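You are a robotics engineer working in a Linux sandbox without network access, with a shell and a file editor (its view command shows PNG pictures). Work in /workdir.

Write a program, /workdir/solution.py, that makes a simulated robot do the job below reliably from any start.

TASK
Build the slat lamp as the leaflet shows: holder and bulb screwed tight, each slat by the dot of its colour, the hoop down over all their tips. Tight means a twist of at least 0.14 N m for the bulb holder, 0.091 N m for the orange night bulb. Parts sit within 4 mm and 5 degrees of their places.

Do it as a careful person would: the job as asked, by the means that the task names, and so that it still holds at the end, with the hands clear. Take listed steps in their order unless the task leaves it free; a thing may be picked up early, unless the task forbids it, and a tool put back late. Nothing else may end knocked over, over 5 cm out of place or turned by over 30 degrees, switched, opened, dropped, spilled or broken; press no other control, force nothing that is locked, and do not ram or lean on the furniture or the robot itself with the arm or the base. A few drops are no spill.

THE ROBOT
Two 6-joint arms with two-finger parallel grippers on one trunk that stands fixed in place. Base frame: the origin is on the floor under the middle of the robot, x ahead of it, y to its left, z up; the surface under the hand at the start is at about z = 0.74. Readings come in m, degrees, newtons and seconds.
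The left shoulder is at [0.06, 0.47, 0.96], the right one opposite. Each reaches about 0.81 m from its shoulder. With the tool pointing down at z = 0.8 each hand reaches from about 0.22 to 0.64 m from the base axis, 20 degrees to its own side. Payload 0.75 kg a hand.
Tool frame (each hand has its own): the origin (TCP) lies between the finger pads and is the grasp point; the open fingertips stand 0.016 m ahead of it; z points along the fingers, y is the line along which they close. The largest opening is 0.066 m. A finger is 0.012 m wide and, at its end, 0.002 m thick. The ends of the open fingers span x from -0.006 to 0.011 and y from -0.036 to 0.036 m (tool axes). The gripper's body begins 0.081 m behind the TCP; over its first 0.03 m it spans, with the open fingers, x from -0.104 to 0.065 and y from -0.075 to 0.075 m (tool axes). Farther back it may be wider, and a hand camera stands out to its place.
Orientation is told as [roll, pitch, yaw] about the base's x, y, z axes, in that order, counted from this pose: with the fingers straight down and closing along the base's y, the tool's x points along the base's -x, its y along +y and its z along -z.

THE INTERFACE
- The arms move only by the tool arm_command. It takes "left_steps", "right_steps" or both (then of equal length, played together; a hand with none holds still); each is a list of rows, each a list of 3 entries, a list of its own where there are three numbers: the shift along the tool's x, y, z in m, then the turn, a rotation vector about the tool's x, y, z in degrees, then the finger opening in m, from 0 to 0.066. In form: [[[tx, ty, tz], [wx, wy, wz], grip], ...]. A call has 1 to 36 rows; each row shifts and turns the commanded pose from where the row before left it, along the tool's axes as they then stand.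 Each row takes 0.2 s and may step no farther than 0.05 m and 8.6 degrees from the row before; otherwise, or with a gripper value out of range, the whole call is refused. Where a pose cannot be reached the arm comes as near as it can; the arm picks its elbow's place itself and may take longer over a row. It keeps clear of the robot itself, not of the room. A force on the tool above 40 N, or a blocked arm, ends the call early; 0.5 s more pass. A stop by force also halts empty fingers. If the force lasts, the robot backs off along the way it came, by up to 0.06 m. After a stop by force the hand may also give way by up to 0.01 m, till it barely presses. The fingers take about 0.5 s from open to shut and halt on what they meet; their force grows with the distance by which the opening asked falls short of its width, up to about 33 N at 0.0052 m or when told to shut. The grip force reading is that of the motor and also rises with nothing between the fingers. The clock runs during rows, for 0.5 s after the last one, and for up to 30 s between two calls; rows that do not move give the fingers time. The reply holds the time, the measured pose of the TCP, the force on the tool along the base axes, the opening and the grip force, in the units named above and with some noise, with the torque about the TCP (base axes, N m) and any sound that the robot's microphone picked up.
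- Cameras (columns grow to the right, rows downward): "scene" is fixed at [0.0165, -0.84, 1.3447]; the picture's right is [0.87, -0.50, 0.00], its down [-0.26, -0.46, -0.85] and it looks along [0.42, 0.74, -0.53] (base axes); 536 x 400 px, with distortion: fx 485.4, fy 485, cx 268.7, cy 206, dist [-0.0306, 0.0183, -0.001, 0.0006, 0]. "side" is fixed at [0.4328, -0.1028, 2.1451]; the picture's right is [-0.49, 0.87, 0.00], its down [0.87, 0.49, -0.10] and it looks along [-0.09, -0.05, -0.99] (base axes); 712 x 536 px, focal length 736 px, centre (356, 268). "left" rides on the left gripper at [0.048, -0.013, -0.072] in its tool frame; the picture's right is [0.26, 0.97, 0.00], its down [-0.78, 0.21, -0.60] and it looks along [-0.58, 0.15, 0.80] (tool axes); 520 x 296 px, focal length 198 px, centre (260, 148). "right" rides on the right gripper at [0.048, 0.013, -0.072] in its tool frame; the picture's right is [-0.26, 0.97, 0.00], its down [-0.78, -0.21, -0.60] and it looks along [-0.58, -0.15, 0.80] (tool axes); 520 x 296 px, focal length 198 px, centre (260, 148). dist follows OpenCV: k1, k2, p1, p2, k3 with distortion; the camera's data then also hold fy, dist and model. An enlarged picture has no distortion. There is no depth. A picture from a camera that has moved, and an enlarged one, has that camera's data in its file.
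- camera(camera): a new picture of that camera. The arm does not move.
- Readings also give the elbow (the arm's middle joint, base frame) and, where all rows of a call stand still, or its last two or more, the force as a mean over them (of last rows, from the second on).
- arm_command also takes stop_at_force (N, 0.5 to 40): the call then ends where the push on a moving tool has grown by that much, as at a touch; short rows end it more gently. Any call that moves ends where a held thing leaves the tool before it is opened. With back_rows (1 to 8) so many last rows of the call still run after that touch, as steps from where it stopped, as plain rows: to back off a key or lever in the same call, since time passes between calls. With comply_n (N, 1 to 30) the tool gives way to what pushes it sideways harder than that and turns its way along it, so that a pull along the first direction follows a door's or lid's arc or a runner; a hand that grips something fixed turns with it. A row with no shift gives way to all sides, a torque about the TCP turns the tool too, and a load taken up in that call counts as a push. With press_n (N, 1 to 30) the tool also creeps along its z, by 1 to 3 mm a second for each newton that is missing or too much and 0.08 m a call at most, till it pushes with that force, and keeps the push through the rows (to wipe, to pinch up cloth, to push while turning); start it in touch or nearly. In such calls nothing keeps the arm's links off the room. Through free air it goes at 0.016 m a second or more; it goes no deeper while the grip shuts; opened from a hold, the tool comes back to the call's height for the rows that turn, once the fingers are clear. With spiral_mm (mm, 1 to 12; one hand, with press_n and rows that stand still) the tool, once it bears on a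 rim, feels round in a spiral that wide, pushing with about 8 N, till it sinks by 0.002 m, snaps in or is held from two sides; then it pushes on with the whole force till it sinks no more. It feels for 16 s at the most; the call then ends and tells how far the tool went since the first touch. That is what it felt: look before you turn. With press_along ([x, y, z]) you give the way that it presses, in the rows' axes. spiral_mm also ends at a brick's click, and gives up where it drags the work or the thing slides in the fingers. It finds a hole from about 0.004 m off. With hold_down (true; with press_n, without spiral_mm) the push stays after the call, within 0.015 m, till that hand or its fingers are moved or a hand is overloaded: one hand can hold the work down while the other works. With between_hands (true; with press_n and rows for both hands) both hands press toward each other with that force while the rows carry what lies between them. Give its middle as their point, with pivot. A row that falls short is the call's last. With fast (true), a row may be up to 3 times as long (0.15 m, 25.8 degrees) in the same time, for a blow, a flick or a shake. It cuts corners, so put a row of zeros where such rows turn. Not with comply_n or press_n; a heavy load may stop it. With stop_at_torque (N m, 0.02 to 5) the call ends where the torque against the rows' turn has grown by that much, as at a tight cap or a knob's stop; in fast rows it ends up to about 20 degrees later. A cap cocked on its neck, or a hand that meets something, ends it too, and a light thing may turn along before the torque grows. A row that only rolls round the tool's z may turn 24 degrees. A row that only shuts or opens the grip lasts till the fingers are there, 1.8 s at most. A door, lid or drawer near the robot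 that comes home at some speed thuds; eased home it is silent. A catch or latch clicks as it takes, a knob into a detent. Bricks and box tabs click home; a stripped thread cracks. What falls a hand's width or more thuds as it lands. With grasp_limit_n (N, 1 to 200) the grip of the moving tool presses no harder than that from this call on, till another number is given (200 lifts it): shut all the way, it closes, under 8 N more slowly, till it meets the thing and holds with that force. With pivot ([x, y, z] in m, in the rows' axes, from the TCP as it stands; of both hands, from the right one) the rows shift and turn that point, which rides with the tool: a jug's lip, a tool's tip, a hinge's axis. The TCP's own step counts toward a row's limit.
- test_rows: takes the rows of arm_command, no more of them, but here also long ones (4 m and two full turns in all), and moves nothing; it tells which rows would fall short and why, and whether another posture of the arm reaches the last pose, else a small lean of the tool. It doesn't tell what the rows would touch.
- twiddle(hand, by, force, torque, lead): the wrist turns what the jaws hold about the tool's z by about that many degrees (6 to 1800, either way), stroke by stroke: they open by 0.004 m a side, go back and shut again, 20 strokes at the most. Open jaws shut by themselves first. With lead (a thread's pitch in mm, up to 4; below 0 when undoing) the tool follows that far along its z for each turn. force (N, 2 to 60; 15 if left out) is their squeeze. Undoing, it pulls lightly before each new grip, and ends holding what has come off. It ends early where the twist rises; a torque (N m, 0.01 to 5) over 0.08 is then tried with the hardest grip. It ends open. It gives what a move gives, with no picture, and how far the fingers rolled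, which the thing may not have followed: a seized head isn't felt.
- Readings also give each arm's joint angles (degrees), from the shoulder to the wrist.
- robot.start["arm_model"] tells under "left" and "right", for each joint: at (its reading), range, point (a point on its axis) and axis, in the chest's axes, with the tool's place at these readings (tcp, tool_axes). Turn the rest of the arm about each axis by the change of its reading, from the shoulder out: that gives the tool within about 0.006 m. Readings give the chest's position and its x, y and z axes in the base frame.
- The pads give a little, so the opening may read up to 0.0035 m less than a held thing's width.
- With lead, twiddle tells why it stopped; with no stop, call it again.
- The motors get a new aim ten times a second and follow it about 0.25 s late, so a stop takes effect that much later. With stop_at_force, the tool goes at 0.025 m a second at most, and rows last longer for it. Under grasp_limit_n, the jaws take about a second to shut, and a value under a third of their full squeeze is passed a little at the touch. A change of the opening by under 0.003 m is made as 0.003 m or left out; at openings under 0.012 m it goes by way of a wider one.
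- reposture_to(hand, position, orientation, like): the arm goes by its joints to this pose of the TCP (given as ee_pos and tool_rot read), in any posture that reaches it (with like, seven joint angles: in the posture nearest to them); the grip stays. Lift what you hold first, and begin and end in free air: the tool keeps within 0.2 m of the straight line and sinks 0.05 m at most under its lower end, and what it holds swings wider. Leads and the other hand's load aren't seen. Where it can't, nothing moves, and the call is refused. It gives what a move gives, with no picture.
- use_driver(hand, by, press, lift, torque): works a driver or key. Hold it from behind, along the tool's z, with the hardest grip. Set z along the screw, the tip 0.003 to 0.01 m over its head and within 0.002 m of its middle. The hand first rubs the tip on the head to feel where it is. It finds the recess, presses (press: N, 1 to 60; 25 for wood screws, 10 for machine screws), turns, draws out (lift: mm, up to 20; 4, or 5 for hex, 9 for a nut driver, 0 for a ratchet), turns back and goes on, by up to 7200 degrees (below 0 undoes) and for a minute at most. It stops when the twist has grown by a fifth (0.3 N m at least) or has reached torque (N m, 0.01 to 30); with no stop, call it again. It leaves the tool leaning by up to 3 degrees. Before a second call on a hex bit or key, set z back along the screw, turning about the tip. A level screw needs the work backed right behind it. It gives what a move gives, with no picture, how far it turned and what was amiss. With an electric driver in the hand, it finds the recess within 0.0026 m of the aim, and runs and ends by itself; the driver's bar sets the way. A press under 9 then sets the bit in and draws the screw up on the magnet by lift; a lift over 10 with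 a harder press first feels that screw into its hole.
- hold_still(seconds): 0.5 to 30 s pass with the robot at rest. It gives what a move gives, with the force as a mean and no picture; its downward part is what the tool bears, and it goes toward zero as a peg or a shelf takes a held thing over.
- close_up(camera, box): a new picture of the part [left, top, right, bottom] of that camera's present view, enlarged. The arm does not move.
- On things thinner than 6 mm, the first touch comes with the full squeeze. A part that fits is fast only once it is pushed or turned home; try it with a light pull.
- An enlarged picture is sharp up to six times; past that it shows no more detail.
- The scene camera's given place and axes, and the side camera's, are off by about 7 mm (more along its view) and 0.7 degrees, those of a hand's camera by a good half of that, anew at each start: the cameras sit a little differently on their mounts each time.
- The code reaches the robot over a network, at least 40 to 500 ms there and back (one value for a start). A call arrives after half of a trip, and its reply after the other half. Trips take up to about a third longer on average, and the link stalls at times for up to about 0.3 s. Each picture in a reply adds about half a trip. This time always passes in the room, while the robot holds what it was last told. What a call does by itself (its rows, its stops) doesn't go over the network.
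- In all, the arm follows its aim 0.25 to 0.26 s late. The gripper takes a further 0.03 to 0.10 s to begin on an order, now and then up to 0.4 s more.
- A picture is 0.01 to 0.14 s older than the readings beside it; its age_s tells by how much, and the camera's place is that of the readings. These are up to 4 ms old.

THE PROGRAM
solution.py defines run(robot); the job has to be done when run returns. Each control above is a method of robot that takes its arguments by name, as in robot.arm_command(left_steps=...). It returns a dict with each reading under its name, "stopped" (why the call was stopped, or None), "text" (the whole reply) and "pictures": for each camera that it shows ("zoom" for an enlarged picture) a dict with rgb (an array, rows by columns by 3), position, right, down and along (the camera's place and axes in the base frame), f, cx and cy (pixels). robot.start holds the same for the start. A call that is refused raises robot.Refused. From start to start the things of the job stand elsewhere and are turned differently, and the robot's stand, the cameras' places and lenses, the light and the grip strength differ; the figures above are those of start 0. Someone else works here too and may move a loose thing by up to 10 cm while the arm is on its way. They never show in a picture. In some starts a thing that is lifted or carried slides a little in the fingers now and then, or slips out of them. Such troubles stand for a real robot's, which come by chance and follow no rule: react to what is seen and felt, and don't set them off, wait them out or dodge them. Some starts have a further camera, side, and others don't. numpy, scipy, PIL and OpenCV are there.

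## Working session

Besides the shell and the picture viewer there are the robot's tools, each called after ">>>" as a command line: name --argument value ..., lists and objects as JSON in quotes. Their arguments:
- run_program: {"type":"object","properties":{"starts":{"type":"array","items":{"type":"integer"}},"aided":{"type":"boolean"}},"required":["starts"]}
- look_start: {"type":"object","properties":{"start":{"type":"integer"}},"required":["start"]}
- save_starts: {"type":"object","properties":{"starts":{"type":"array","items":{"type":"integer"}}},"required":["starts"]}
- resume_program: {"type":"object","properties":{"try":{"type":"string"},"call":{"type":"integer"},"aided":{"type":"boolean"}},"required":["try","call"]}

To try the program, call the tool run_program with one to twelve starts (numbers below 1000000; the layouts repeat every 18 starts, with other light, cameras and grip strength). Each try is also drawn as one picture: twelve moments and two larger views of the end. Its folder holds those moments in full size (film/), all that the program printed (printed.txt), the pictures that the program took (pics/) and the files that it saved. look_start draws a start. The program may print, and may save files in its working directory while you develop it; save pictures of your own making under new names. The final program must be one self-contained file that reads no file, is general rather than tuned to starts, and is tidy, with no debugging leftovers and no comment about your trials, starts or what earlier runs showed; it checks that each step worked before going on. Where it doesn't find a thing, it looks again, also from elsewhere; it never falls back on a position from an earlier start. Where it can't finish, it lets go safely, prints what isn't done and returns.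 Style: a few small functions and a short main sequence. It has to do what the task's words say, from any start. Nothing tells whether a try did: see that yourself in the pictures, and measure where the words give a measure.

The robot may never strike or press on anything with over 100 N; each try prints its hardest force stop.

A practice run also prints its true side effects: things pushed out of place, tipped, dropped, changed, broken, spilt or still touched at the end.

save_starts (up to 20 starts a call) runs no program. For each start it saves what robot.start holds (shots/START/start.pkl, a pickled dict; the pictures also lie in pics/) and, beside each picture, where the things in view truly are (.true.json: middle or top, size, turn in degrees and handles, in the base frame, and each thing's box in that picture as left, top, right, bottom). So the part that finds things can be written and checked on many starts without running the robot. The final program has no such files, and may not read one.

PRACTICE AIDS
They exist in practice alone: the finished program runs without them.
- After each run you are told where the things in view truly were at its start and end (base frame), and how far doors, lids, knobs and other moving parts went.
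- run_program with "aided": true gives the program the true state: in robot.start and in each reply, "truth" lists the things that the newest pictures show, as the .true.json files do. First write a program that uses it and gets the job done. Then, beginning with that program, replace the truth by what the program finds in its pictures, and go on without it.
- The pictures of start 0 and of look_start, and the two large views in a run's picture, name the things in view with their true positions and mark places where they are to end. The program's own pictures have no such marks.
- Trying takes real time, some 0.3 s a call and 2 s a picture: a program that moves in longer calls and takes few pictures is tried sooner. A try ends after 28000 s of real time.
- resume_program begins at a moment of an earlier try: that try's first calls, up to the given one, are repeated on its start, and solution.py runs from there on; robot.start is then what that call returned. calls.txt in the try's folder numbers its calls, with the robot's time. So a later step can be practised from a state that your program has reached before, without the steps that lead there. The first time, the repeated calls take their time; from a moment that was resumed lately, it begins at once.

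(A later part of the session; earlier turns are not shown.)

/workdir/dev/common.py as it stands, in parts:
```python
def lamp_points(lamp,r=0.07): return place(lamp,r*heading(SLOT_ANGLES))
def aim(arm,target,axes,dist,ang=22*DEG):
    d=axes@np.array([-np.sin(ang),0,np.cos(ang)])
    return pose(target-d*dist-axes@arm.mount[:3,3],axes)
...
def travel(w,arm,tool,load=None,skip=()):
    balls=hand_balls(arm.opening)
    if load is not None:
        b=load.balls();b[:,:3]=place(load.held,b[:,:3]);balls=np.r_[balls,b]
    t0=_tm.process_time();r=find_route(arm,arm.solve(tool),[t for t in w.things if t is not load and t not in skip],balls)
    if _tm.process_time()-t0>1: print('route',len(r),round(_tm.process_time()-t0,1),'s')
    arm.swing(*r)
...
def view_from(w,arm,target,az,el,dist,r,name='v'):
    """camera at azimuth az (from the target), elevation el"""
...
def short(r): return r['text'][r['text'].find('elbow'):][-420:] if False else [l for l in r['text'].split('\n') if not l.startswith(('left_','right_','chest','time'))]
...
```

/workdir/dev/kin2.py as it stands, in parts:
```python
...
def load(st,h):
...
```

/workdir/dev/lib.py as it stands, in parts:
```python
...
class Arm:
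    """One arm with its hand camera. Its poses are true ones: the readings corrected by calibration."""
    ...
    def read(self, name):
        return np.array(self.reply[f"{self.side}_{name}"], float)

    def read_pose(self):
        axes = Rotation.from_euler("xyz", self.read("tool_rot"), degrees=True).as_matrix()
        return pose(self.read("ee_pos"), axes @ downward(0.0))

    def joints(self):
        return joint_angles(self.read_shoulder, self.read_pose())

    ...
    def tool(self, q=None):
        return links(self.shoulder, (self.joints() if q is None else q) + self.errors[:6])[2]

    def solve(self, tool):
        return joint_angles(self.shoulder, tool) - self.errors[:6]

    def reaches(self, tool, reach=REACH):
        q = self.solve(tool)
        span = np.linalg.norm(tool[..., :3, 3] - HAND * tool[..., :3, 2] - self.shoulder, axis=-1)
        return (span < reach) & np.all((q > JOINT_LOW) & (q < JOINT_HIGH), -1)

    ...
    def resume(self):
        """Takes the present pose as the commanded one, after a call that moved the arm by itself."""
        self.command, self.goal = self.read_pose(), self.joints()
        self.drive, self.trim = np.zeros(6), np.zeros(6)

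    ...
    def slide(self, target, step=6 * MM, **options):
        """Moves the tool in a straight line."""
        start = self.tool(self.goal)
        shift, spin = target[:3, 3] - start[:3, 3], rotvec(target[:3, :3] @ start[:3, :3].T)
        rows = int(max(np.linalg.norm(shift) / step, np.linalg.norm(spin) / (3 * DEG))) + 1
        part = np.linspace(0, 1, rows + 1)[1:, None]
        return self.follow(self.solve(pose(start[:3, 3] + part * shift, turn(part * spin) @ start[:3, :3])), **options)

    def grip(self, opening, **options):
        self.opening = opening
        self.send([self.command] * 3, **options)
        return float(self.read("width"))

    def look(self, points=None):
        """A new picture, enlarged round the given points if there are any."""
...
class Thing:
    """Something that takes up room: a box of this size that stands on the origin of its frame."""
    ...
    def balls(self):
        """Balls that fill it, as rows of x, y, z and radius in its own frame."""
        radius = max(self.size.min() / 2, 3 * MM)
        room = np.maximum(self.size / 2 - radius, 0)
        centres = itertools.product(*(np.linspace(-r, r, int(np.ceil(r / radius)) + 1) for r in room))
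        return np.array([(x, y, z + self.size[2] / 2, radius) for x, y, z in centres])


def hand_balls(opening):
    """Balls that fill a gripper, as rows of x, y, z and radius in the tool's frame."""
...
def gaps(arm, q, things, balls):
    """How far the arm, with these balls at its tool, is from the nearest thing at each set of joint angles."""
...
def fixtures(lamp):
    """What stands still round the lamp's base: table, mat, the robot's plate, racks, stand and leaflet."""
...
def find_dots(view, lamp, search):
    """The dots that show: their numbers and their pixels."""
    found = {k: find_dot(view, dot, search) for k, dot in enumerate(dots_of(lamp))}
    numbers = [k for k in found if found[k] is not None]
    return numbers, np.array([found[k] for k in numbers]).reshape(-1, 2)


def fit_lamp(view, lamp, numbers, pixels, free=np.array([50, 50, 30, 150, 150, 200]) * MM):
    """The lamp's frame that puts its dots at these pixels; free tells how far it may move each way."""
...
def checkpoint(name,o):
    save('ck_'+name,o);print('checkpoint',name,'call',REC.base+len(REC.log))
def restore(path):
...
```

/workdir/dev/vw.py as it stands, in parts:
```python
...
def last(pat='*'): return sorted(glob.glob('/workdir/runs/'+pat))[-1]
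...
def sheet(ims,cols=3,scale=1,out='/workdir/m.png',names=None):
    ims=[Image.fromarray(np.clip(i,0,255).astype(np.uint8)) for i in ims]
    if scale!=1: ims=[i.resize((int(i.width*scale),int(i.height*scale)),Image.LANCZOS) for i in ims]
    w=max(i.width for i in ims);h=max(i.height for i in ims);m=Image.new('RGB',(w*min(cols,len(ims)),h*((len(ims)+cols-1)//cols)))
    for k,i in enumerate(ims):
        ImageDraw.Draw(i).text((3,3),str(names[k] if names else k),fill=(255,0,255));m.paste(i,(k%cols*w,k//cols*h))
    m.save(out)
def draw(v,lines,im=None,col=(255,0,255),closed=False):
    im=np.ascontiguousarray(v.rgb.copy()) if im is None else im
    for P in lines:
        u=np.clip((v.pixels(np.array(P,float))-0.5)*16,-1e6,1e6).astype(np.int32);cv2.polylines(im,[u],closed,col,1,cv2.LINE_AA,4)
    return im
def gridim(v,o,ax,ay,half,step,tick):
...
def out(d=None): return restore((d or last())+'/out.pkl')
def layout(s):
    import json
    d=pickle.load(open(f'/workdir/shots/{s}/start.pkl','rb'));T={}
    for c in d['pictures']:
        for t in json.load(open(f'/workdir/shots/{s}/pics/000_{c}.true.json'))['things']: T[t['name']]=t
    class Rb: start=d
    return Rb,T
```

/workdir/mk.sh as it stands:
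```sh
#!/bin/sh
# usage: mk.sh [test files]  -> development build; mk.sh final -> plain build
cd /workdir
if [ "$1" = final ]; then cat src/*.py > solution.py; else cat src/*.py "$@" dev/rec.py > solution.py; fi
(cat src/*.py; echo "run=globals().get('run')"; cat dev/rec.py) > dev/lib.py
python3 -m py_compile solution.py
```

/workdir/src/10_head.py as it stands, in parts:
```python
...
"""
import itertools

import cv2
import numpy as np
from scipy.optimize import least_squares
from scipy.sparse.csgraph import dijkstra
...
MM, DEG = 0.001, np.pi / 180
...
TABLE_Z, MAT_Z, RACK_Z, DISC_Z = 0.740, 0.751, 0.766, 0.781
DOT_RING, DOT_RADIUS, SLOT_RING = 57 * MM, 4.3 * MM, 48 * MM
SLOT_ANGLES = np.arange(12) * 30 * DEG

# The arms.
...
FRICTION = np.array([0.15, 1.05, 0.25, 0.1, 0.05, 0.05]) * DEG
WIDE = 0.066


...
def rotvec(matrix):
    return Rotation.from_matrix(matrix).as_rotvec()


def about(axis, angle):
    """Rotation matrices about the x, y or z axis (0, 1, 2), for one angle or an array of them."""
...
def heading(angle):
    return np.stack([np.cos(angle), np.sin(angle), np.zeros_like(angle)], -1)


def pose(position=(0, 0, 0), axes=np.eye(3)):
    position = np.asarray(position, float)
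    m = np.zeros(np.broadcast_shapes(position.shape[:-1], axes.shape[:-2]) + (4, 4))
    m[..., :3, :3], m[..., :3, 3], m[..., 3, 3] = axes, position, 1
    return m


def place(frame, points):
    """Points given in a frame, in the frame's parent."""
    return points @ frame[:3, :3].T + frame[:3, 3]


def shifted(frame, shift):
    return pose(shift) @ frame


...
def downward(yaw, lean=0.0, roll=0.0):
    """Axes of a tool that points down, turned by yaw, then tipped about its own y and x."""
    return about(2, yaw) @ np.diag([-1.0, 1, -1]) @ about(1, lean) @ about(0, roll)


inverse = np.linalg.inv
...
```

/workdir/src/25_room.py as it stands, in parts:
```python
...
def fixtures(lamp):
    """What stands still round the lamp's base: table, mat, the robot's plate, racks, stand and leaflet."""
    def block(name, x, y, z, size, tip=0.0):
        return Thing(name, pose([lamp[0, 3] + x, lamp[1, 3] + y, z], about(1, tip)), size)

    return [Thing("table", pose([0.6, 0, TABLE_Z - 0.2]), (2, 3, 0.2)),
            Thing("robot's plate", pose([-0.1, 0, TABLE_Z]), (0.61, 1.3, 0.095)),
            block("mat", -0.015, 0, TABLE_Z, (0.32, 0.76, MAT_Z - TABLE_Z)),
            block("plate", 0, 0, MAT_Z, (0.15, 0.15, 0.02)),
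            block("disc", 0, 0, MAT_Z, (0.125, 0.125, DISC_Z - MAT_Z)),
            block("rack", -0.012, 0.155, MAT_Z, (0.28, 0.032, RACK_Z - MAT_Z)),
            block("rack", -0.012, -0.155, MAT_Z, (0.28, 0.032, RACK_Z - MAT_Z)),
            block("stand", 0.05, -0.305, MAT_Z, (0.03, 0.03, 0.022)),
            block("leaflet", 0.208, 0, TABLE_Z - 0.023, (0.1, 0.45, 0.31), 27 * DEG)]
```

View /workdir/m.png

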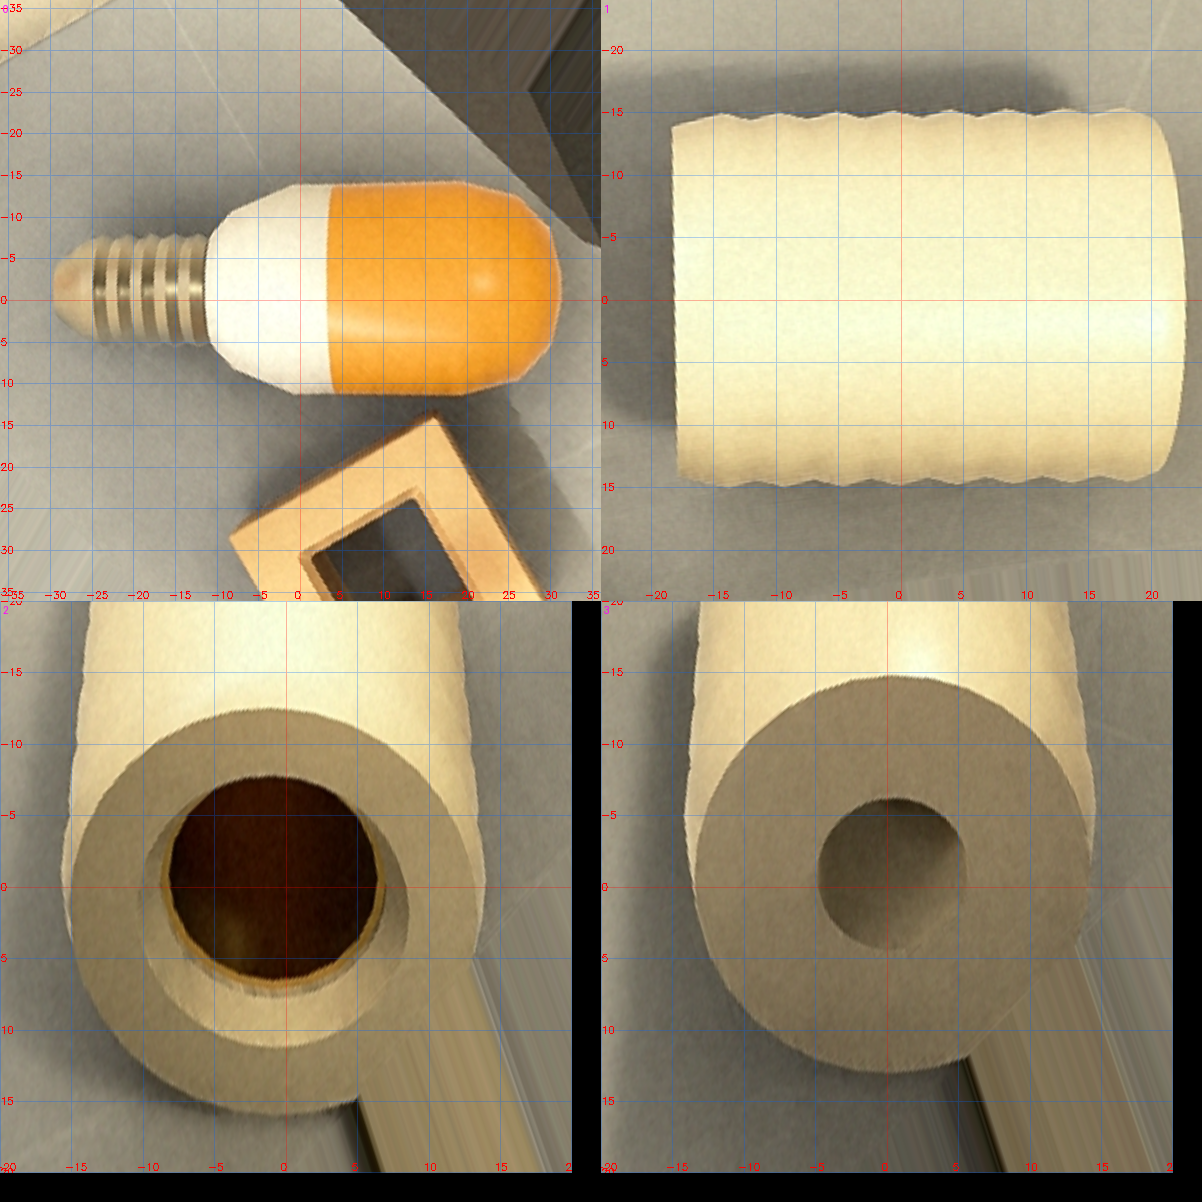

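>>> resume_program --try "016_start1" --call 127

```text
start 1: the program crashed; ended at 271 s after 2 calls; force stops 0; side effects: none; picture: runs/017_start1/film.png
truly, at the start (base frame, m): shade slat middle [0.324, -0.295, 0.813], turned -90.0 degrees; shade slat middle [0.278, 0.015, 0.813], turned -90.0 degrees; shade slat middle [0.416, -0.295, 0.813], turned -90.0 degrees; shade slat middle [0.462, 0.015, 0.813], turned -90.0 degrees; shade slat middle [0.37, 0.015, 0.813], turned -90.0 degrees; shade slat middle [0.462, -0.295, 0.813], turned -90.0 degrees; shade slat middle [0.508, 0.015, 0.813], turned -90.0 degrees; shade slat middle [0.278, -0.295, 0.813], turned -90.0 degrees; shade slat middle [0.508, -0.295, 0.813], turned -90.0 degrees; shade slat middle [0.416, 0.015, 0.813], turned -90.0 degrees; shade slat middle [0.324, 0.015, 0.813], turned -90.0 degrees; shade slat middle [0.37, -0.295, 0.813], turned -90.0 degrees; grooved hoop middle [0.394, 0.231, 0.758], turned -36.0 degrees; bulb holder middle [0.307, -0.352, 0.766], turned 23.0 degrees; orange night bulb middle [0.447, -0.474, 0.763], turned -120.0 degrees; slotted lamp base middle [0.405, -0.14, 0.771], turned -90.0 degrees
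truly, at the end (base frame, m): shade slat middle [0.324, -0.295, 0.813], turned -90.0 degrees; shade slat middle [0.277, 0.015, 0.813], turned -90.0 degrees; shade slat middle [0.416, -0.295, 0.813], turned -90.0 degrees; shade slat middle [0.461, 0.015, 0.813], turned -90.0 degrees; shade slat middle [0.369, 0.015, 0.813], turned -90.0 degrees; shade slat middle [0.462, -0.295, 0.813], turned -90.0 degrees; shade slat middle [0.507, 0.015, 0.813], turned -90.0 degrees; shade slat middle [0.278, -0.295, 0.813], turned -90.0 degrees; shade slat middle [0.508, -0.295, 0.813], turned -90.0 degrees; shade slat middle [0.415, 0.015, 0.813], turned -90.0 degrees; shade slat middle [0.323, 0.015, 0.813], turned -90.0 degrees; shade slat middle [0.369, -0.295, 0.813], turned -90.0 degrees; grooved hoop middle [0.394, 0.231, 0.758], turned -36.0 degrees; bulb holder middle [0.405, -0.14, 0.8], turned 122.0 degrees; orange night bulb middle [0.447, -0.475, 0.763], turned -120.0 degrees; slotted lamp base middle [0.405, -0.14, 0.771], turned -91.0 degrees
Traceback (most recent call last):
  File "solution.py", line 636, in run
    try: _run(r)
         ~~~~^^^
  File "solution.py", line 576, in run
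    relay(w,R,B,[o[0]-.06,o[1]-.26,0.7635],280,(.028,.034,.04,.046),.033)
    ~~~~~^^^^^^^^^^^^^^^^^^^^^^^^^^^^^^^^^^^^^^^^^^^^^^^^^^^^^^^^^^^^^^^^
  File "solution.py", line 548, in relay
    g,tg=plan(w,R,H,G,cost,np.array([lying(c,az,H.size[2])]),op)
         ~~~~^^^^^^^^^^^^^^^^^^^^^^^^^^^^^^^^^^^^^^^^^^^^^^^^^^^
  File "solution.py", line 526, in plan
    put=targets[None]@G[:,None];b=np.minimum(gaps_at(w,arm,put,opening,[thing]),gaps_at(w,arm,shifted(put,up*Z),opening,[thing])).reshape(len(G),-1)
                                  ~~~~~~~~~~~~~~~~~~~~~~~~~~~~~~~~~~~~~~~~~~~~~~~~~~~~~~~~~~~~~~~~~~~~~~~~~~~~~~~~~~~~~~~~~~~~~~~~~~~~~~~^^^^^^^^^^^
ValueError: cannot reshape array of size 0 into shape (0,newaxis)
```

```bash
cd /workdir && sed -i 's/(.028,.034,.04,.046),.033)/(.011,),.024)/' dev/t.py && ./mk.sh dev/common.py dev/t.py; cd dev; rm -f ../m.png; python3 - <<'E'
from vw import *
O=out(last('011*'));o=np.array([.405,-.14,0])
ims=[gridim(O[k][1],o+[.05,-.305,z],X,Y,.025,.000125,.005) for z in(.769,.775) for k in(8,7,6)]
sheet(ims,3)
E
```

```text
(no output)
```

View /workdir/m.png

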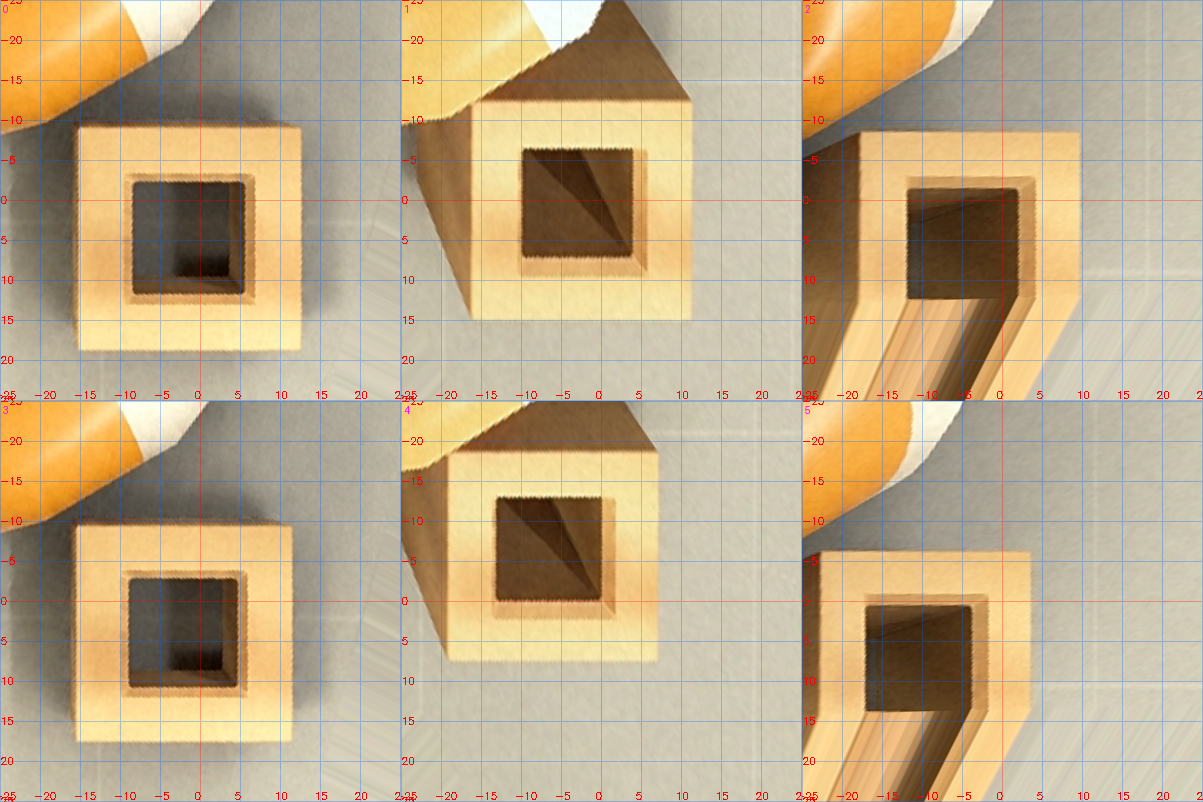

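>>> resume_program --try "016_start1" --call 127

```text
start 1: the program ran to its end; ended at 429 s after 73 calls; force stops 0; side effects: none; picture: runs/018_start1/film.png
truly, at the start (base frame, m): shade slat middle [0.324, -0.295, 0.813], turned -90.0 degrees; shade slat middle [0.278, 0.015, 0.813], turned -90.0 degrees; shade slat middle [0.416, -0.295, 0.813], turned -90.0 degrees; shade slat middle [0.462, 0.015, 0.813], turned -90.0 degrees; shade slat middle [0.37, 0.015, 0.813], turned -90.0 degrees; shade slat middle [0.462, -0.295, 0.813], turned -90.0 degrees; shade slat middle [0.508, 0.015, 0.813], turned -90.0 degrees; shade slat middle [0.278, -0.295, 0.813], turned -90.0 degrees; shade slat middle [0.508, -0.295, 0.813], turned -90.0 degrees; shade slat middle [0.416, 0.015, 0.813], turned -90.0 degrees; shade slat middle [0.324, 0.015, 0.813], turned -90.0 degrees; shade slat middle [0.37, -0.295, 0.813], turned -90.0 degrees; grooved hoop middle [0.394, 0.231, 0.758], turned -36.0 degrees; bulb holder middle [0.307, -0.352, 0.766], turned 23.0 degrees; orange night bulb middle [0.447, -0.474, 0.763], turned -120.0 degrees; slotted lamp base middle [0.405, -0.14, 0.771], turned -90.0 degrees
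truly, at the end (base frame, m): shade slat middle [0.323, -0.295, 0.813], turned -90.0 degrees; shade slat middle [0.277, 0.015, 0.813], turned -90.0 degrees; shade slat middle [0.415, -0.295, 0.813], turned -90.0 degrees; shade slat middle [0.461, 0.015, 0.813], turned -90.0 degrees; shade slat middle [0.369, 0.015, 0.813], turned -90.0 degrees; shade slat middle [0.461, -0.295, 0.813], turned -90.0 degrees; shade slat middle [0.507, 0.015, 0.813], turned -90.0 degrees; shade slat middle [0.277, -0.295, 0.813], turned -90.0 degrees; shade slat middle [0.507, -0.295, 0.813], turned -90.0 degrees; shade slat middle [0.415, 0.015, 0.813], turned -90.0 degrees; shade slat middle [0.323, 0.015, 0.813], turned -90.0 degrees; shade slat middle [0.369, -0.295, 0.813], turned -90.0 degrees; grooved hoop middle [0.394, 0.231, 0.758], turned -36.0 degrees; bulb holder middle [0.404, -0.141, 0.8], turned 123.0 degrees; orange night bulb middle [0.404, -0.141, 0.832], turned -126.0 degrees; slotted lamp base middle [0.404, -0.141, 0.771], turned -90.0 degrees
plan 12 0.0022418360339037094 0.005338709677419472 [ 17.15 -62.74 122.79   0.04  27.84  97.7 ]
w 0.0118 [-0.61  0.53 -0.63] [ 0.19  0.71 -0.34]
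plan 17 0.004067617159041935 0.0243570107767438 [ 64.53 -43.79  82.42 -54.94  66.94 -55.47]
w 0.0237 [ 0.29 -0.15 -0.7 ] [ 0.67 -0.45 -0.71]
route 3 1.9 s
[ 0.33  0.56 36.27]
[ 0.16  0.52 33.55] [0.  1.4 3.8] [0.55 0.15 1.28]
[-0.87  0.55 29.71] [1.  1.  3.6] [0.54 0.17 1.29]
[-0.73 -0.14 26.39] [-0.7 -0.2  3.4] [0.6  0.28 1.02]
[-0.23  0.02 25.23] [-3.9 -5.8  4.7] [0.26 0.4  0.81]
[-0.1  -0.22 24.74] [-2.5 -3.8  8.2] [0.13 0.41 0.56]
[ 0.06 -0.27 24.59] [-6.2 -4.1 12.3] [0.12 0.61 0.66]
checkpoint bulb call 175
shut -131.3 lag 1.26 tq -0.01 z 71.2  | turn 128.1 lag 1.92 tq 0.07 z 69.5  | 
shut -130.9 lag 0.89 tq -0.03 z 68.7  | turn 128.4 lag 1.59 tq 0.06 z 67.6  | 
shut -131.1 lag 1.11 tq -0.02 z 67.6  |    [stopped at call 186 arm_command stopped in row 3 (right hand): the torque grew by the amount asked; the commanded pose is now the measured one ]
turn -121.1 lag 0.00 tq -0.08 z 67.6  | 
checkpoint bulbstop call 186
 -118.8 lag 1.67 tq 0.19 z 67.7  |  -115.0 lag 1.93 tq 0.24 z 67.7  |  -110.9 lag 1.78 tq 0.27 z 67.7  |  -106.9 lag 1.80 tq 0.27 z 67.5  |  -102.8 lag 1.75 tq 0.30 z 67.3  |  -98.8 lag 1.73 tq 0.21 z 67.4  |  -94.3 lag 1.26 tq 0.15 z 67.7  |  -90.3 lag 1.23 tq 0.13 z 67.8  |  -86.2 lag 1.15 tq 0.07 z 67.8  |  -82.1 lag 1.01 tq 0.06 z 67.8  | checkpoint bulbtight call 198
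```

```bash
cd /workdir/dev && sed -i 's/block("stand", 0.05, -0.305, MAT_Z, (0.03, 0.03, 0.022))/block("stand", 0.0495, -0.3, MAT_Z, (0.028, 0.028, RACK_Z - MAT_Z))/' ../src/25_room.py; rm -f ../m.png; python3 - <<'E'
from vw import *
O=out();sheet([v.rgb for n,v in O],3,names=[n for n,v in O])
for d in('010','016','018'):
    st,log=pickle.load(open(last(d+'*')+'/log.pkl','rb'))
    print(d,set(k for n,a,r in log for k in r if not k.startswith(('left','right'))))
    print(set(l[:100] for n,a,r in log for l in r['text'].split('\n') if not l.startswith(('left','right','chest','time'))))
E
```

```text
010 {'time_s', '4.44 times; it has an f, cx and cy of its own', 'taken', '5.53 times; it has an f, cx and cy of its own', '5.48 times; it has an f, cx and cy of its own', '5.80 times; it has an f, cx and cy of its own', '1.63 times; it has an f, cx and cy of its own', 'chest axes', 'stopped', '3.29 times; it has an f, cx and cy of its own', '2.35 times; it has an f, cx and cy of its own', 'text', 'chest position', '2.74 times; it has an f, cx and cy of its own', '4.29 times; it has an f, cx and cy of its own', 'pictures', '2.85 times; it has an f, cx and cy of its own', 'truth', '3.57 times; it has an f, cx and cy of its own'}
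{'1.63 times; it has an f, cx and cy of its own', '4.44 times; it has an f, cx and cy of its own', '2.74 times; it has an f, cx and cy of its own', 'taken', '5.53 times; it has an f, cx and cy of its own', '3.57 times; it has an f, cx and cy of its own', '5.48 times; it has an f, cx and cy of its own', '4.29 times; it has an f, cx and cy of its own', '5.80 times; it has an f, cx and cy of its own', '3.29 times; it has an f, cx and cy of its own', '2.35 times; it has an f, cx and cy of its own', '2.85 times; it has an f, cx and cy of its own'}
016 {'time_s', 'chest axes', 'stopped in row 14 (right hand)', 'text', 'chest position', 'stopped', 'pictures'}
{'stopped in row 14 (right hand): the torque grew by the amount asked; the commanded pose is now the m'}
018 {'time_s', 'chest axes', 'stopped in row 3 (right hand)', 'text', 'chest position', 'stopped', 'taken', '3.02 times; it has an f, cx and cy of its own', 'pictures', '2.93 times; it has an f, cx and cy of its own'}
{'3.02 times; it has an f, cx and cy of its own', '2.93 times; it has an f, cx and cy of its own', 'stopped in row 3 (right hand): the torque grew by the amount asked; the commanded pose is now the me', 'taken'}
```

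View /workdir/m.png

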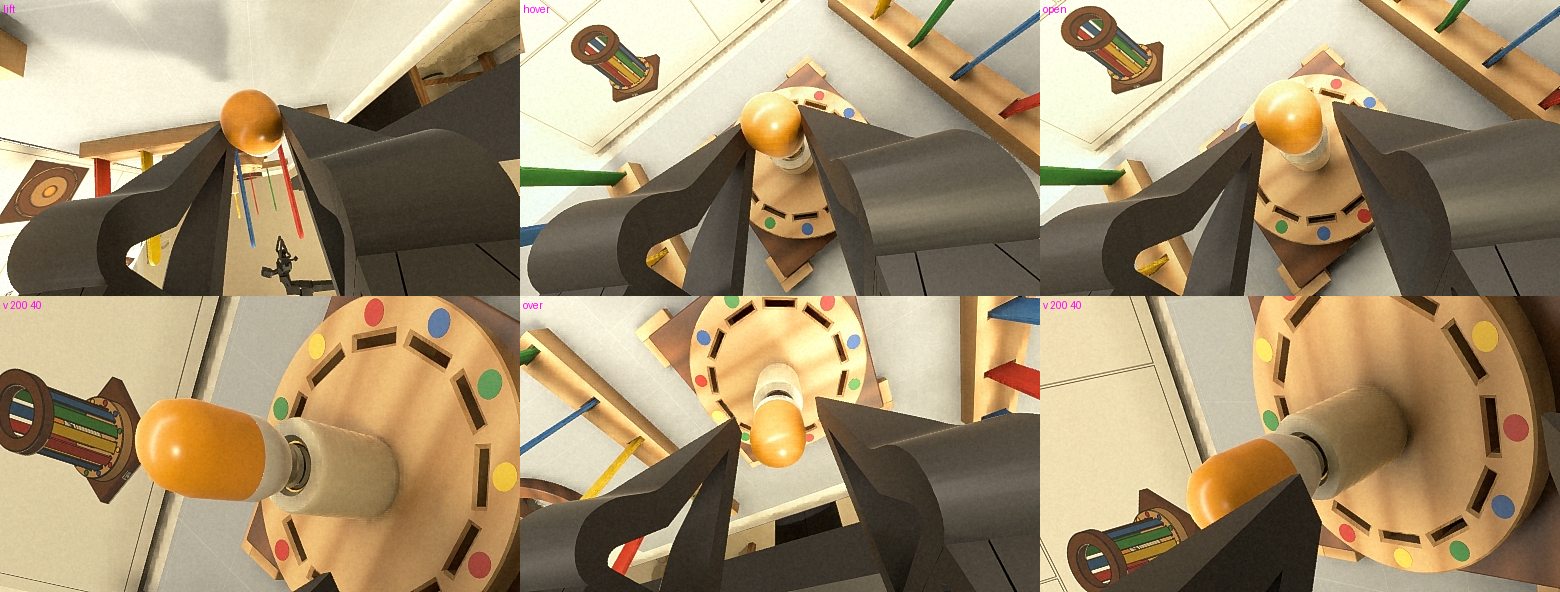

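```bash
cd /workdir && cat >> src/10_head.py <<'E'
E
python3 - <<'E'
s=open('/workdir/src/10_head.py').read()
s=s.replace("from scipy.optimize import least_squares","from scipy.optimize import least_squares, linear_sum_assignment")
s=s.replace("import itertools\n","import itertools\nfrom collections import namedtuple\n")
s=s.replace("""SLOT_ANGLES = np.arange(12) * 30 * DEG
""","""SLOT_ANGLES, SLOT_DEPTH = np.arange(12) * 30 * DEG, 16 * MM
SLOT_ORDER = (0, 1, 11, 2, 3, 4, 10, 9, 8, 5, 6, 7)  # as in the leaflet: far, left, right, near
SLAT = np.array([18, 3, 125]) * MM
""")
s=s.replace("WIDE = 0.066\n","WIDE, LIFT = 66 * MM, 28 * MM\n")
open('/workdir/src/10_head.py','w').write(s)
E
cat > src/50_moves.py <<'E'
# ---------------------------------------------------------------- choosing how to take a thing

Grasp = namedtuple("Grasp", "tools costs width opening")  # tool frames in the thing's frame, alike in width
Move = namedtuple("Move", "cost arm thing tool width opening target")


def pinch(point, axes):
    """The tool frame that has the middle of the fingers' ends at a point."""
    return pose(point - axes @ np.array([3, 0, 9]) * MM, axes)


def awkwardness(arm, tools, opening, things):
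    """What speaks against the hand going straight down to each of these frames; infinite where it cannot."""
    both = np.stack([tools, shifted(tools, LIFT * Z)])
    possible = arm.reaches(both).all(0)
    cost = np.full(possible.shape, np.inf)
    if possible.any():
        q = arm.solve(both[:, possible])
        gap = gaps(arm, q.reshape(-1, 6), things, hand_balls(opening)).reshape(2, -1).min(0) / MM
        strain = np.maximum(0, 25 * DEG - q[1, :, 2]) * 8 + np.maximum(0, 25 * DEG - q[0, :, 4]) * 8
        cost[possible] = np.where(gap > -1, 20 / (abs(gap) + 2) + 20 * (gap < 0), np.inf) + strain + 0.2 * abs(q[0, :, 3:]) @ [1, 0, 1]
    return cost


def best_move(arms, thing, grasps, targets, things):
    """The least awkward way to bring a thing to one of the target frames; its cost is infinite if there is none."""
    others = [other for other in things if other is not thing]
    best = Move(np.inf, None, thing, None, None, None, None)
    for arm, grasp in itertools.product(arms, grasps):
        taking = grasp.costs + awkwardness(arm, thing.frame @ grasp.tools, grasp.opening, others) + (arm is not arms[0])
        useful = np.flatnonzero(taking < best.cost)
        if len(useful):
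            costs = taking[useful, None] + awkwardness(arm, targets @ grasp.tools[useful, None], grasp.opening, others)
            i, j = np.unravel_index(costs.argmin(), costs.shape)
            if costs[i, j] < best.cost:
                best = Move(costs[i, j], arm, thing, grasp.tools[useful[i]], grasp.width, grasp.opening, targets[j])
    return best


def slat_grasps():
    """By the faces near the tip; best with a lean at which the hand's camera sees the foot."""
    lean, flip, depth = np.array(list(itertools.product(range(-75, 76, 5), (0, 180), (6, 12)))).T
    tools = pinch(Z * (SLAT[2] - depth[:, None] * MM), downward(flip * DEG, lean * DEG))
    return [Grasp(tools, abs(lean + 5) / 12 + 3 * ((lean < -15) | (lean > 10)) + (depth < 10), SLAT[1], 12 * MM)]


def slot_frames(lamp, slot):
    """The two frames that a slat can have in a slot."""
    angle = SLOT_ANGLES[slot]
    return lamp @ pose(SLOT_RING * heading(angle) - SLOT_DEPTH * Z, about(2, angle + np.array([90, 270]) * DEG))


E
./mk.sh final; cd dev; cat > feas2.py <<'E'
from vw import *
import time,sys
COL='GBRYGBRYGBRY'
def world(s):
    Rb,T=layout(s);o=np.r_[T['slotted lamp base']['centre'][:2],DISC_Z];lamp=pose(o)
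    sl=[Thing('slat',pose([o[0]-0.127+0.046*i,o[1]+y,MAT_Z],about(2,np.pi/2)),SLAT,c) for y,cs in((-.155,'BRBGYR'),(.155,'YGRYBG')) for i,c in enumerate(cs)]
    return [Arm(Rb,'right'),Arm(Rb,'left')],lamp,sl,T
if __name__=='__main__':
  for order in((0,1,11,2,3,4,10,9,8,5,6,7),(0,1,11,3,2,4,9,10,8,6,5,7),(0,1,11,2,3,4,8,9,10,5,6,7)):
    print(order)
    for s in(0,3,4,5,6,7,9,13,16):
        arms,lamp,sl,T=world(s);things=fixtures(lamp)+sl+[Thing('bulb',lamp,(.03,.03,.082))];G=slat_grasps()
        C=np.full((12,12),1e4);M={}
        for n,k in enumerate(order):
            for i,t in enumerate(sl):
                if t.colour==COL[k]: m=M[n,i]=best_move(arms,t,G,slot_frames(lamp,k),things);C[n,i]=min(m.cost,99)**2
            things=things+[Thing('s',slot_frames(lamp,k)[0],SLAT)]
        r,c=linear_sum_assignment(C)
        def d(m): return '--' if m.arm is None else f"{m.arm.side[0]}{np.degrees(np.arcsin(-m.tool[2,0])):3.0f}/{m.cost:2.0f}"
        print(f'{s:2d}',' '.join(f'{i:2d}{d(M[n,i])}' for n,i in zip(r,c)))
E
time python3 feas2.py
```

```text
(0, 1, 11, 2, 3, 4, 10, 9, 8, 5, 6, 7)
 0 11r 35/ 8  0r  5/ 3  9r 10/ 3  8r  5/ 3  4r  5/ 3  3r  5/ 3  5r  5/ 3  2r  5/ 3  7r  5/ 3 10r 20/ 8  1r  5/ 3  6r  5/ 3
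 3 11r 25/ 7  0r  5/ 4  4r  5/ 3  8r  5/ 3  9r  5/ 3  3r  5/ 3  5r  5/ 3  2r  5/ 3  7r  5/ 3 10r 10/ 4  1r  5/ 3  6r  5/ 3
 4  7r 15/ 3 10l 35/10  9r 35/ 9  8r 25/ 8  6r 10/ 4  3r  5/ 3  5r  5/ 3  0r  5/ 3 11l 45/11  2r  5/ 3  1r  5/ 3  4r  5/ 4
 5  3r  5/ 2  0r  5/ 4  9r 25/ 8  1r  5/ 3  4r  5/ 3  7r  5/ 3  8r 10/ 3  2r  5/ 3 11-- 10r 40/12  5r  5/ 3  6r  5/ 3
 6  3r  5/ 2 10r  5/ 3  4r  5/ 3  8r  5/ 3  9r  5/ 3 11r 10/ 3  5r  5/ 3  0r  5/ 3  7r  5/ 3  2r  5/ 3  1r  5/ 3  6r  5/ 3
 7  7r 20/ 6 10l 15/ 5  6r 15/ 4  8l 10/ 4  9l  5/ 4 11l  5/ 4  5r  5/ 3  0r  5/ 3  3r  5/ 3  2r  5/ 3  1r  5/ 3  4r  5/ 3
 9 11r 40/ 8  0r  5/ 4  9r 10/ 4  8r  5/ 3  4r  5/ 3  3r  5/ 3  5r  5/ 3  2r  5/ 3  7r  5/ 3 10r 25/ 8  1r  5/ 3  6r  5/ 3
13 11l 40/ 9 10l 25/ 9  9r 25/ 8  1r  5/ 3  4r  5/ 3  7r 10/ 3  8r 15/ 4  0r  5/ 3  3r  5/ 3  2r  5/ 3  5r  5/ 3  6r  5/ 3
16 11r 20/ 6  0r  5/ 4  4r  5/ 3  8r  5/ 3  9r  5/ 3  3r  5/ 3  5r  5/ 3  2r  5/ 3  7r  5/ 3 10r 10/ 3  1r  5/ 3  6r  5/ 3
(0, 1, 11, 3, 2, 4, 9, 10, 8, 6, 5, 7)
 0 11r 35/ 8  0r  5/ 3  9r 10/ 3  4r  5/ 2  8r  5/ 3  3r  5/ 3 10r 20/ 6  1r  5/ 3  7r  5/ 3  5r  5/ 2  2r  5/ 3  6r  5/ 3
 3 11r 25/ 7  0r  5/ 4  9r  5/ 3  4r  5/ 2  8r  5/ 3  3r  5/ 3 10r 10/ 2  1r  5/ 3  7r  5/ 3  5r  5/ 2  2r  5/ 3  6r  5/ 3
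 4  7r 15/ 3 10l 35/10  6r 10/ 3  9r 35/ 8  8r 25/10  3r  5/ 3  2r  5/ 2  1r  5/ 3 11l 45/11  5r  5/ 2  0r  5/ 3  4r  5/ 4
 5  3r  5/ 2  0r  5/ 4  4r  5/ 3  9r 25/ 7  1r  5/ 4  7r  5/ 3 10r 40/11  5r  5/ 3 11--  8r 10/ 3  2r  5/ 3  6r  5/ 3
 6  3r  5/ 2 10r  5/ 3  9r  5/ 3  4r  5/ 2  8r  5/ 3 11r 10/ 3  2r  5/ 2  1r  5/ 3  7r  5/ 3  5r  5/ 2  0r  5/ 3  6r  5/ 3
 7  7r 20/ 6 10l 15/ 5  6r 15/ 4  9l  5/ 3  8l 10/ 5 11l  5/ 4  2r  5/ 2  1r  5/ 3  3r  5/ 3  5r  5/ 2  0r  5/ 3  4r  5/ 3
 9 11r 40/ 8  0r  5/ 4  4r  5/ 3  9r 10/ 2  8r  5/ 3  3r  5/ 3 10r 25/ 7  1r  5/ 3  7r  5/ 3  5r  5/ 2  2r  5/ 3  6r  5/ 3
13 11l 40/ 9  0r  5/ 3  4r  5/ 3  9r 25/ 7  1r  5/ 3  7r 10/ 3 10r 35/ 8  5r  5/ 3  3r  5/ 3  8r 15/ 3  2r  5/ 3  6r  5/ 3
16 11r 20/ 6  0r  5/ 4  9r  5/ 3  4r  5/ 2  8r  5/ 3  3r  5/ 3 10r 10/ 2  1r  5/ 3  7r  5/ 3  5r  5/ 2  2r  5/ 3  6r  5/ 3
(0, 1, 11, 2, 3, 4, 8, 9, 10, 5, 6, 7)
 0 11r 35/ 8  0r  5/ 3  9r 10/ 3  8r  5/ 3  4r  5/ 3  7r  5/ 3  3r  5/ 2  2r  5/ 3  5r  5/ 3 10r 20/ 8  1r  5/ 3  6r  5/ 3
 3 11r 25/ 7  0r  5/ 4  4r  5/ 3  8r  5/ 3  9r  5/ 3  7r  5/ 3  3r  5/ 2  2r  5/ 3  5r  5/ 3 10r 10/ 4  1r  5/ 3  6r  5/ 3
 4  7r 15/ 3 10l 35/10  9r 35/ 9  8r 25/ 8  6r 10/ 4  3r  5/ 3 11l 45/10  0r  5/ 3  5r  5/ 3  2r  5/ 3  1r  5/ 3  4r  5/ 4
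 5  3r  5/ 2  0r  5/ 4  9r 25/ 8  8r 10/ 4  4r  5/ 3 11--  7r  5/ 2  2r  5/ 3  5r  5/ 3 10r 40/12  1r  5/ 3  6r  5/ 3
 6 11r 10/ 2 10r  5/ 3  4r  5/ 3  8r  5/ 3  9r  5/ 3  7r  5/ 3  3r  5/ 2  0r  5/ 3  5r  5/ 3  2r  5/ 3  1r  5/ 3  6r  5/ 3
 7  7r 20/ 6 10l 15/ 5  6r 15/ 4  8l 10/ 4  9l  5/ 4 11l  5/ 4  3r  5/ 2  0r  5/ 3  1r  5/ 3  2r  5/ 3  5r  5/ 3  4r  5/ 3
 9 11r 40/ 8  0r  5/ 4  9r 10/ 4  8r  5/ 3  4r  5/ 3  7r  5/ 3  3r  5/ 2  2r  5/ 3  5r  5/ 3 10r 25/ 8  1r  5/ 3  6r  5/ 3
13 11l 40/ 9 10l 25/ 9  9r 25/ 8  1r  5/ 3  4r  5/ 3  7r 10/ 3  3r  5/ 2  0r  5/ 3  5r  5/ 3  2r  5/ 3  8r 15/ 4  6r  5/ 3
16 11r 20/ 6  0r  5/ 4  4r  5/ 3  8r  5/ 3  9r  5/ 3  7r  5/ 3  3r  5/ 2  2r  5/ 3  5r  5/ 3 10r 10/ 3  1r  5/ 3  6r  5/ 3
real	1m4.788s
user	1m3.614s
sys	0m0.648s
```

```bash
cd /workdir && python3 - <<'E'
s=open('/workdir/src/10_head.py').read()
s=s.replace("(0, 1, 11, 2, 3, 4, 10, 9, 8, 5, 6, 7)","(0, 1, 11, 2, 3, 4, 8, 9, 10, 5, 6, 7)")
open('/workdir/src/10_head.py','w').write(s)
E
cat > dev/t.py <<'E'
COL='GBRYGBRYGBRY'
def steer(arm,hold,target,heights,tol=0.0005):
    for h in heights:
        miss=target[:3,3]+h*Z-(arm.tool()@hold)[:3,3]
        if h<=0.003 and np.linalg.norm(miss[:2])<tol and miss[2]>-.002: break
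        miss[2]=min(miss[2],-0.0003);miss[:2]*=0.8
        arm.slide(shifted(arm.tool(arm.goal),miss),step=.005)
    return ((inverse(target)@arm.tool()@hold)[:3,3]/MM)
def run(robot):
    w=restore('/workdir/runs/018_start1/ck_bulbtight.pkl');R=w.R
    f=Arm.follow;LOG=[];OUT.append(LOG)
    def follow(s,path,*a,**k):
        b=(s.goal.copy(),s.joints(),s.drive.copy(),s.reply['time_s']);r=f(s,path,*a,**k);LOG.append((b,(s.goal.copy(),s.joints(),s.drive.copy(),s.reply['time_s']),len(path)));return r
    Arm.follow=follow
    w.things=[t for t in w.things if t.name not in('bulb holder','orange night bulb','stand')]+[Thing('bulb',w.lamp.copy(),(.03,.03,.082))]
    travel(w,R,aim(R,w.lamp[:3,3],downward(0.3,0.),0.27));print('before',(R.joints()-R.goal)/DEG)
    T=R.read_pose();e=Rotation.from_matrix(T[:3,:3]@downward(0.).T).as_euler('xyz',degrees=True)
    R.reply=robot.reposture_to(hand='right',position=T[:3,3].tolist(),orientation=e.tolist(),like=R.read('joint angles').tolist());print(short(R.reply),(R.read_pose()-T)[:3,3]/MM)
    R.resume();R.command=T
    for y in(0.8,-.2):
        travel(w,R,aim(R,w.lamp[:3,3],downward(y,0.),0.25));print('after',(R.joints()-R.goal)/DEG)
        v=R.look(lamp_points(w.lamp));n,p=find_dots(v,w.lamp,.003);l=fit_lamp(v,w.lamp,n,p,np.array([5,5,.01,.01,.01,50])*MM);print(len(n),(l-w.lamp)[:3,3]/MM,rotvec(l[:3,:3])/DEG)
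    w.lamp=l
    for s,c in zip(w.slats,'BRBGYRYGRYBG'): s.colour=c;s.frame[0,3]-=.001
    G=slat_grasps()
    for k,i in zip(SLOT_ORDER,(11,0,9,8,4,7,3,2,5,10,1,6)):
        s=w.slats[i];m=best_move([R],s,G,slot_frames(w.lamp,k),w.things);pick=s.frame@m.tool
        R.opening=0.018;travel(w,R,shifted(pick,LIFT*Z));steer(R,np.eye(4),pick,(.012,.004,0),0);R.grip(0.0,grasp_limit_n=200)
        s.held=inverse(R.tool())@s.frame;s.held[:3,:3]=inverse(m.tool)[:3,:3];s.held[1,3]=0
        R.slide(shifted(R.tool(R.goal),LIFT*Z))
        hov=shifted(m.target,LIFT*Z)@inverse(s.held);b=s.balls();b[:,:3]=place(s.held,b[:,:3]);b=np.r_[hand_balls(.003),b]
        E=np.array([shifted(hov,d*heading(SLOT_ANGLES[k])) for d in(0,.03,-.02)]);E=E[R.reaches(E)];g=gaps(R,R.solve(E),[t for t in w.things if t is not s],b);e=E[np.argmax(np.minimum(g,.011))]
        travel(w,R,e,s);R.slide(shifted(R.tool(R.goal),hov[:3,3]-R.tool()[:3,3]))
        top=shifted(m.target,SLOT_DEPTH*Z)
        a=steer(R,s.held,top,(.008,.005,.003,.0025,.002,.0015,.001))
        v=R.look(place(R.tool()@s.held,np.array([[x,y,z] for x in(-.015,.015) for y in(-.015,.015) for z in(-.005,.03)])));v.foot=R.tool()@s.held;v.slot=top;v.colour=s.colour;OUT.append(('hover',v))
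        foot=lambda:(inverse(top)@R.tool()@s.held)[:3,3]/MM
        R.slide(shifted(R.tool(R.goal),-(foot()[2]+5)*MM*Z),step=.003);b=foot()
        R.slide(shifted(R.tool(R.goal),-(foot()[2]+17)*MM*Z),step=.004);print(k,g/MM,a,b,foot())
        R.grip(.011);s.frame=m.target;R.slide(shifted(R.tool(R.goal),LIFT*Z))
    checkpoint('slats',w)
    for az,el in((200,85),(200,45),(270,30)): view_from(w,R,w.lamp[:3,3]+.109*Z,az,el,.18,.065)
E
./mk.sh dev/common.py dev/t.py
```

```text
(no output)
```

>>> resume_program --try "018_start1" --call 198

```text
start 1: the program ran to its end; ended at 807 s after 217 calls; force stops 0; side effects: none; picture: runs/019_start1/film.png
truly, at the start (base frame, m): shade slat middle [0.324, -0.295, 0.813], turned -90.0 degrees; shade slat middle [0.278, 0.015, 0.813], turned -90.0 degrees; shade slat middle [0.416, -0.295, 0.813], turned -90.0 degrees; shade slat middle [0.462, 0.015, 0.813], turned -90.0 degrees; shade slat middle [0.37, 0.015, 0.813], turned -90.0 degrees; shade slat middle [0.462, -0.295, 0.813], turned -90.0 degrees; shade slat middle [0.508, 0.015, 0.813], turned -90.0 degrees; shade slat middle [0.278, -0.295, 0.813], turned -90.0 degrees; shade slat middle [0.508, -0.295, 0.813], turned -90.0 degrees; shade slat middle [0.416, 0.015, 0.813], turned -90.0 degrees; shade slat middle [0.324, 0.015, 0.813], turned -90.0 degrees; shade slat middle [0.37, -0.295, 0.813], turned -90.0 degrees; grooved hoop middle [0.394, 0.231, 0.758], turned -36.0 degrees; bulb holder middle [0.307, -0.352, 0.766], turned 23.0 degrees; orange night bulb middle [0.447, -0.474, 0.763], turned -120.0 degrees; slotted lamp base middle [0.405, -0.14, 0.771], turned -90.0 degrees
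truly, at the end (base frame, m): shade slat middle [0.329, -0.318, 0.813], turned -90.0 degrees; shade slat middle [0.288, -0.008, 0.813], turned -90.0 degrees; shade slat middle [0.421, -0.318, 0.813], turned -90.0 degrees; shade slat middle [0.472, -0.009, 0.813], turned -90.0 degrees; shade slat middle [0.436, -0.156, 0.79], turned -159.0 degrees; shade slat middle [0.363, -0.161, 0.783], turned 128.0 degrees; shade slat middle [0.46, -0.163, 0.827], turned -90.0 degrees; shade slat middle [0.452, -0.139, 0.827], turned -60.0 degrees; shade slat middle [0.513, -0.319, 0.813], turned -90.0 degrees; shade slat middle [0.46, -0.269, 0.753], turned 103.0 degrees; shade slat middle [0.339, 0.001, 0.819], turned -90.0 degrees; shade slat middle [0.375, -0.318, 0.813], turned -90.0 degrees; grooved hoop middle [0.403, 0.206, 0.758], turned -37.0 degrees; bulb holder middle [0.411, -0.163, 0.8], turned 123.0 degrees; orange night bulb middle [0.411, -0.163, 0.832], turned -118.0 degrees; slotted lamp base middle [0.411, -0.163, 0.771], turned -90.0 degrees
before [-0.62 -0.16  0.21 -0.02  0.4  -5.3 ]
[] [-0.2 -0.2 -0.9]
after [ 0.02  1.3   0.12 -0.03  0.5   0.11]
7 [-1.85 -0.49 -0.  ] [ 0.    0.   -0.17]
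after [-0.06  1.21  0.41  0.02  0.19 -0.09]
8 [-2.1  -0.15 -0.  ] [ 0.    0.   -0.17]
0 [12.   17.78  7.88] [ 0.29 -0.19  2.52] [ 0.68 -0.98 -2.7 ] [  1.56  -0.87 -17.7 ]
1 [ 6.99 12.04  2.78] [-0.09  0.39  4.8 ] [-0.12  0.71 -4.33] [  0.91  -1.11 -15.05]
11 [ 6.99 12.02  3.03] [-0.14  0.07  3.45] [ 1.8  -1.21 -1.3 ] [11.97 -2.5  -2.24]
2 [ 6.99 12.02  3.4 ] [1.14 1.65 1.2 ] [ 1.41  4.04 -0.42] [ 3.45 11.34 -0.88]
3 [ 6.79 17.75  9.83] [-0.21  0.29  3.72] [3.04 4.06 0.16] [13.83 10.41 -0.45]
   [stopped at call 297 arm_command stopped in row 12 (right hand): the held thing left the tool; the commanded pose is now the measured one ]
4 [ 6.99 12.03  5.75] [ 0.27 -0.3   1.94] [ 0.35  0.33 -2.55] [  0.51   1.52 -18.6 ]
8 [12.   12.32  6.  ] [-0.17 -0.21  4.2 ] [-0.55  0.1  -5.46] [ -0.67  -0.46 -16.23]
9 [ 6.99 19.4  10.13] [0.2  0.46 1.48] [-0.41  0.56 -5.31] [ -0.3    0.83 -17.86]
10 [ 6.99 12.36  3.78] [-0.51  0.05 -0.45] [-0.56  0.08 -4.69] [ -0.86  -0.43 -16.83]
5 [ 6.99 12.31  6.25] [ 0.39 -0.14  4.68] [ 0.54 -0.37 -4.59] [  0.59  -0.17 -16.83]
6 [ 6.99 19.36 12.  ] [ 0.22 -0.26  3.38] [ 0.04 -0.63 -5.79] [  0.26  -0.7  -17.45]
7 [ 6.99 12.35  6.44] [0.07 0.07 3.15] [-0.2   0.16 -3.94] [ -1.51  -0.85 -16.6 ]
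checkpoint slats call 409
```

```bash
cd /workdir/dev && rm -f ../m.png; python3 - <<'E'
from vw import *
O=out()[1:];ims=[];names=[]
for n,v in O:
    im=v.rgb
    if n=='hover':
        B=np.array([[-9,-1.5,0],[9,-1.5,0],[9,1.5,0],[-9,1.5,0]])*MM;S=np.array([[-10.5,-3.1,0],[10.5,-3.1,0],[10.5,3.1,0],[-10.5,3.1,0]])*MM
        im=draw(v,[place(v.foot,B)],closed=True);im=draw(v,[place(v.slot,S)],im,(0,255,255),True)
    ims.append(im);names.append(n)
sheet(ims[:9]+ims[12:],3,names=names[:9]+names[12:])
E
```

```text
(no output)
```

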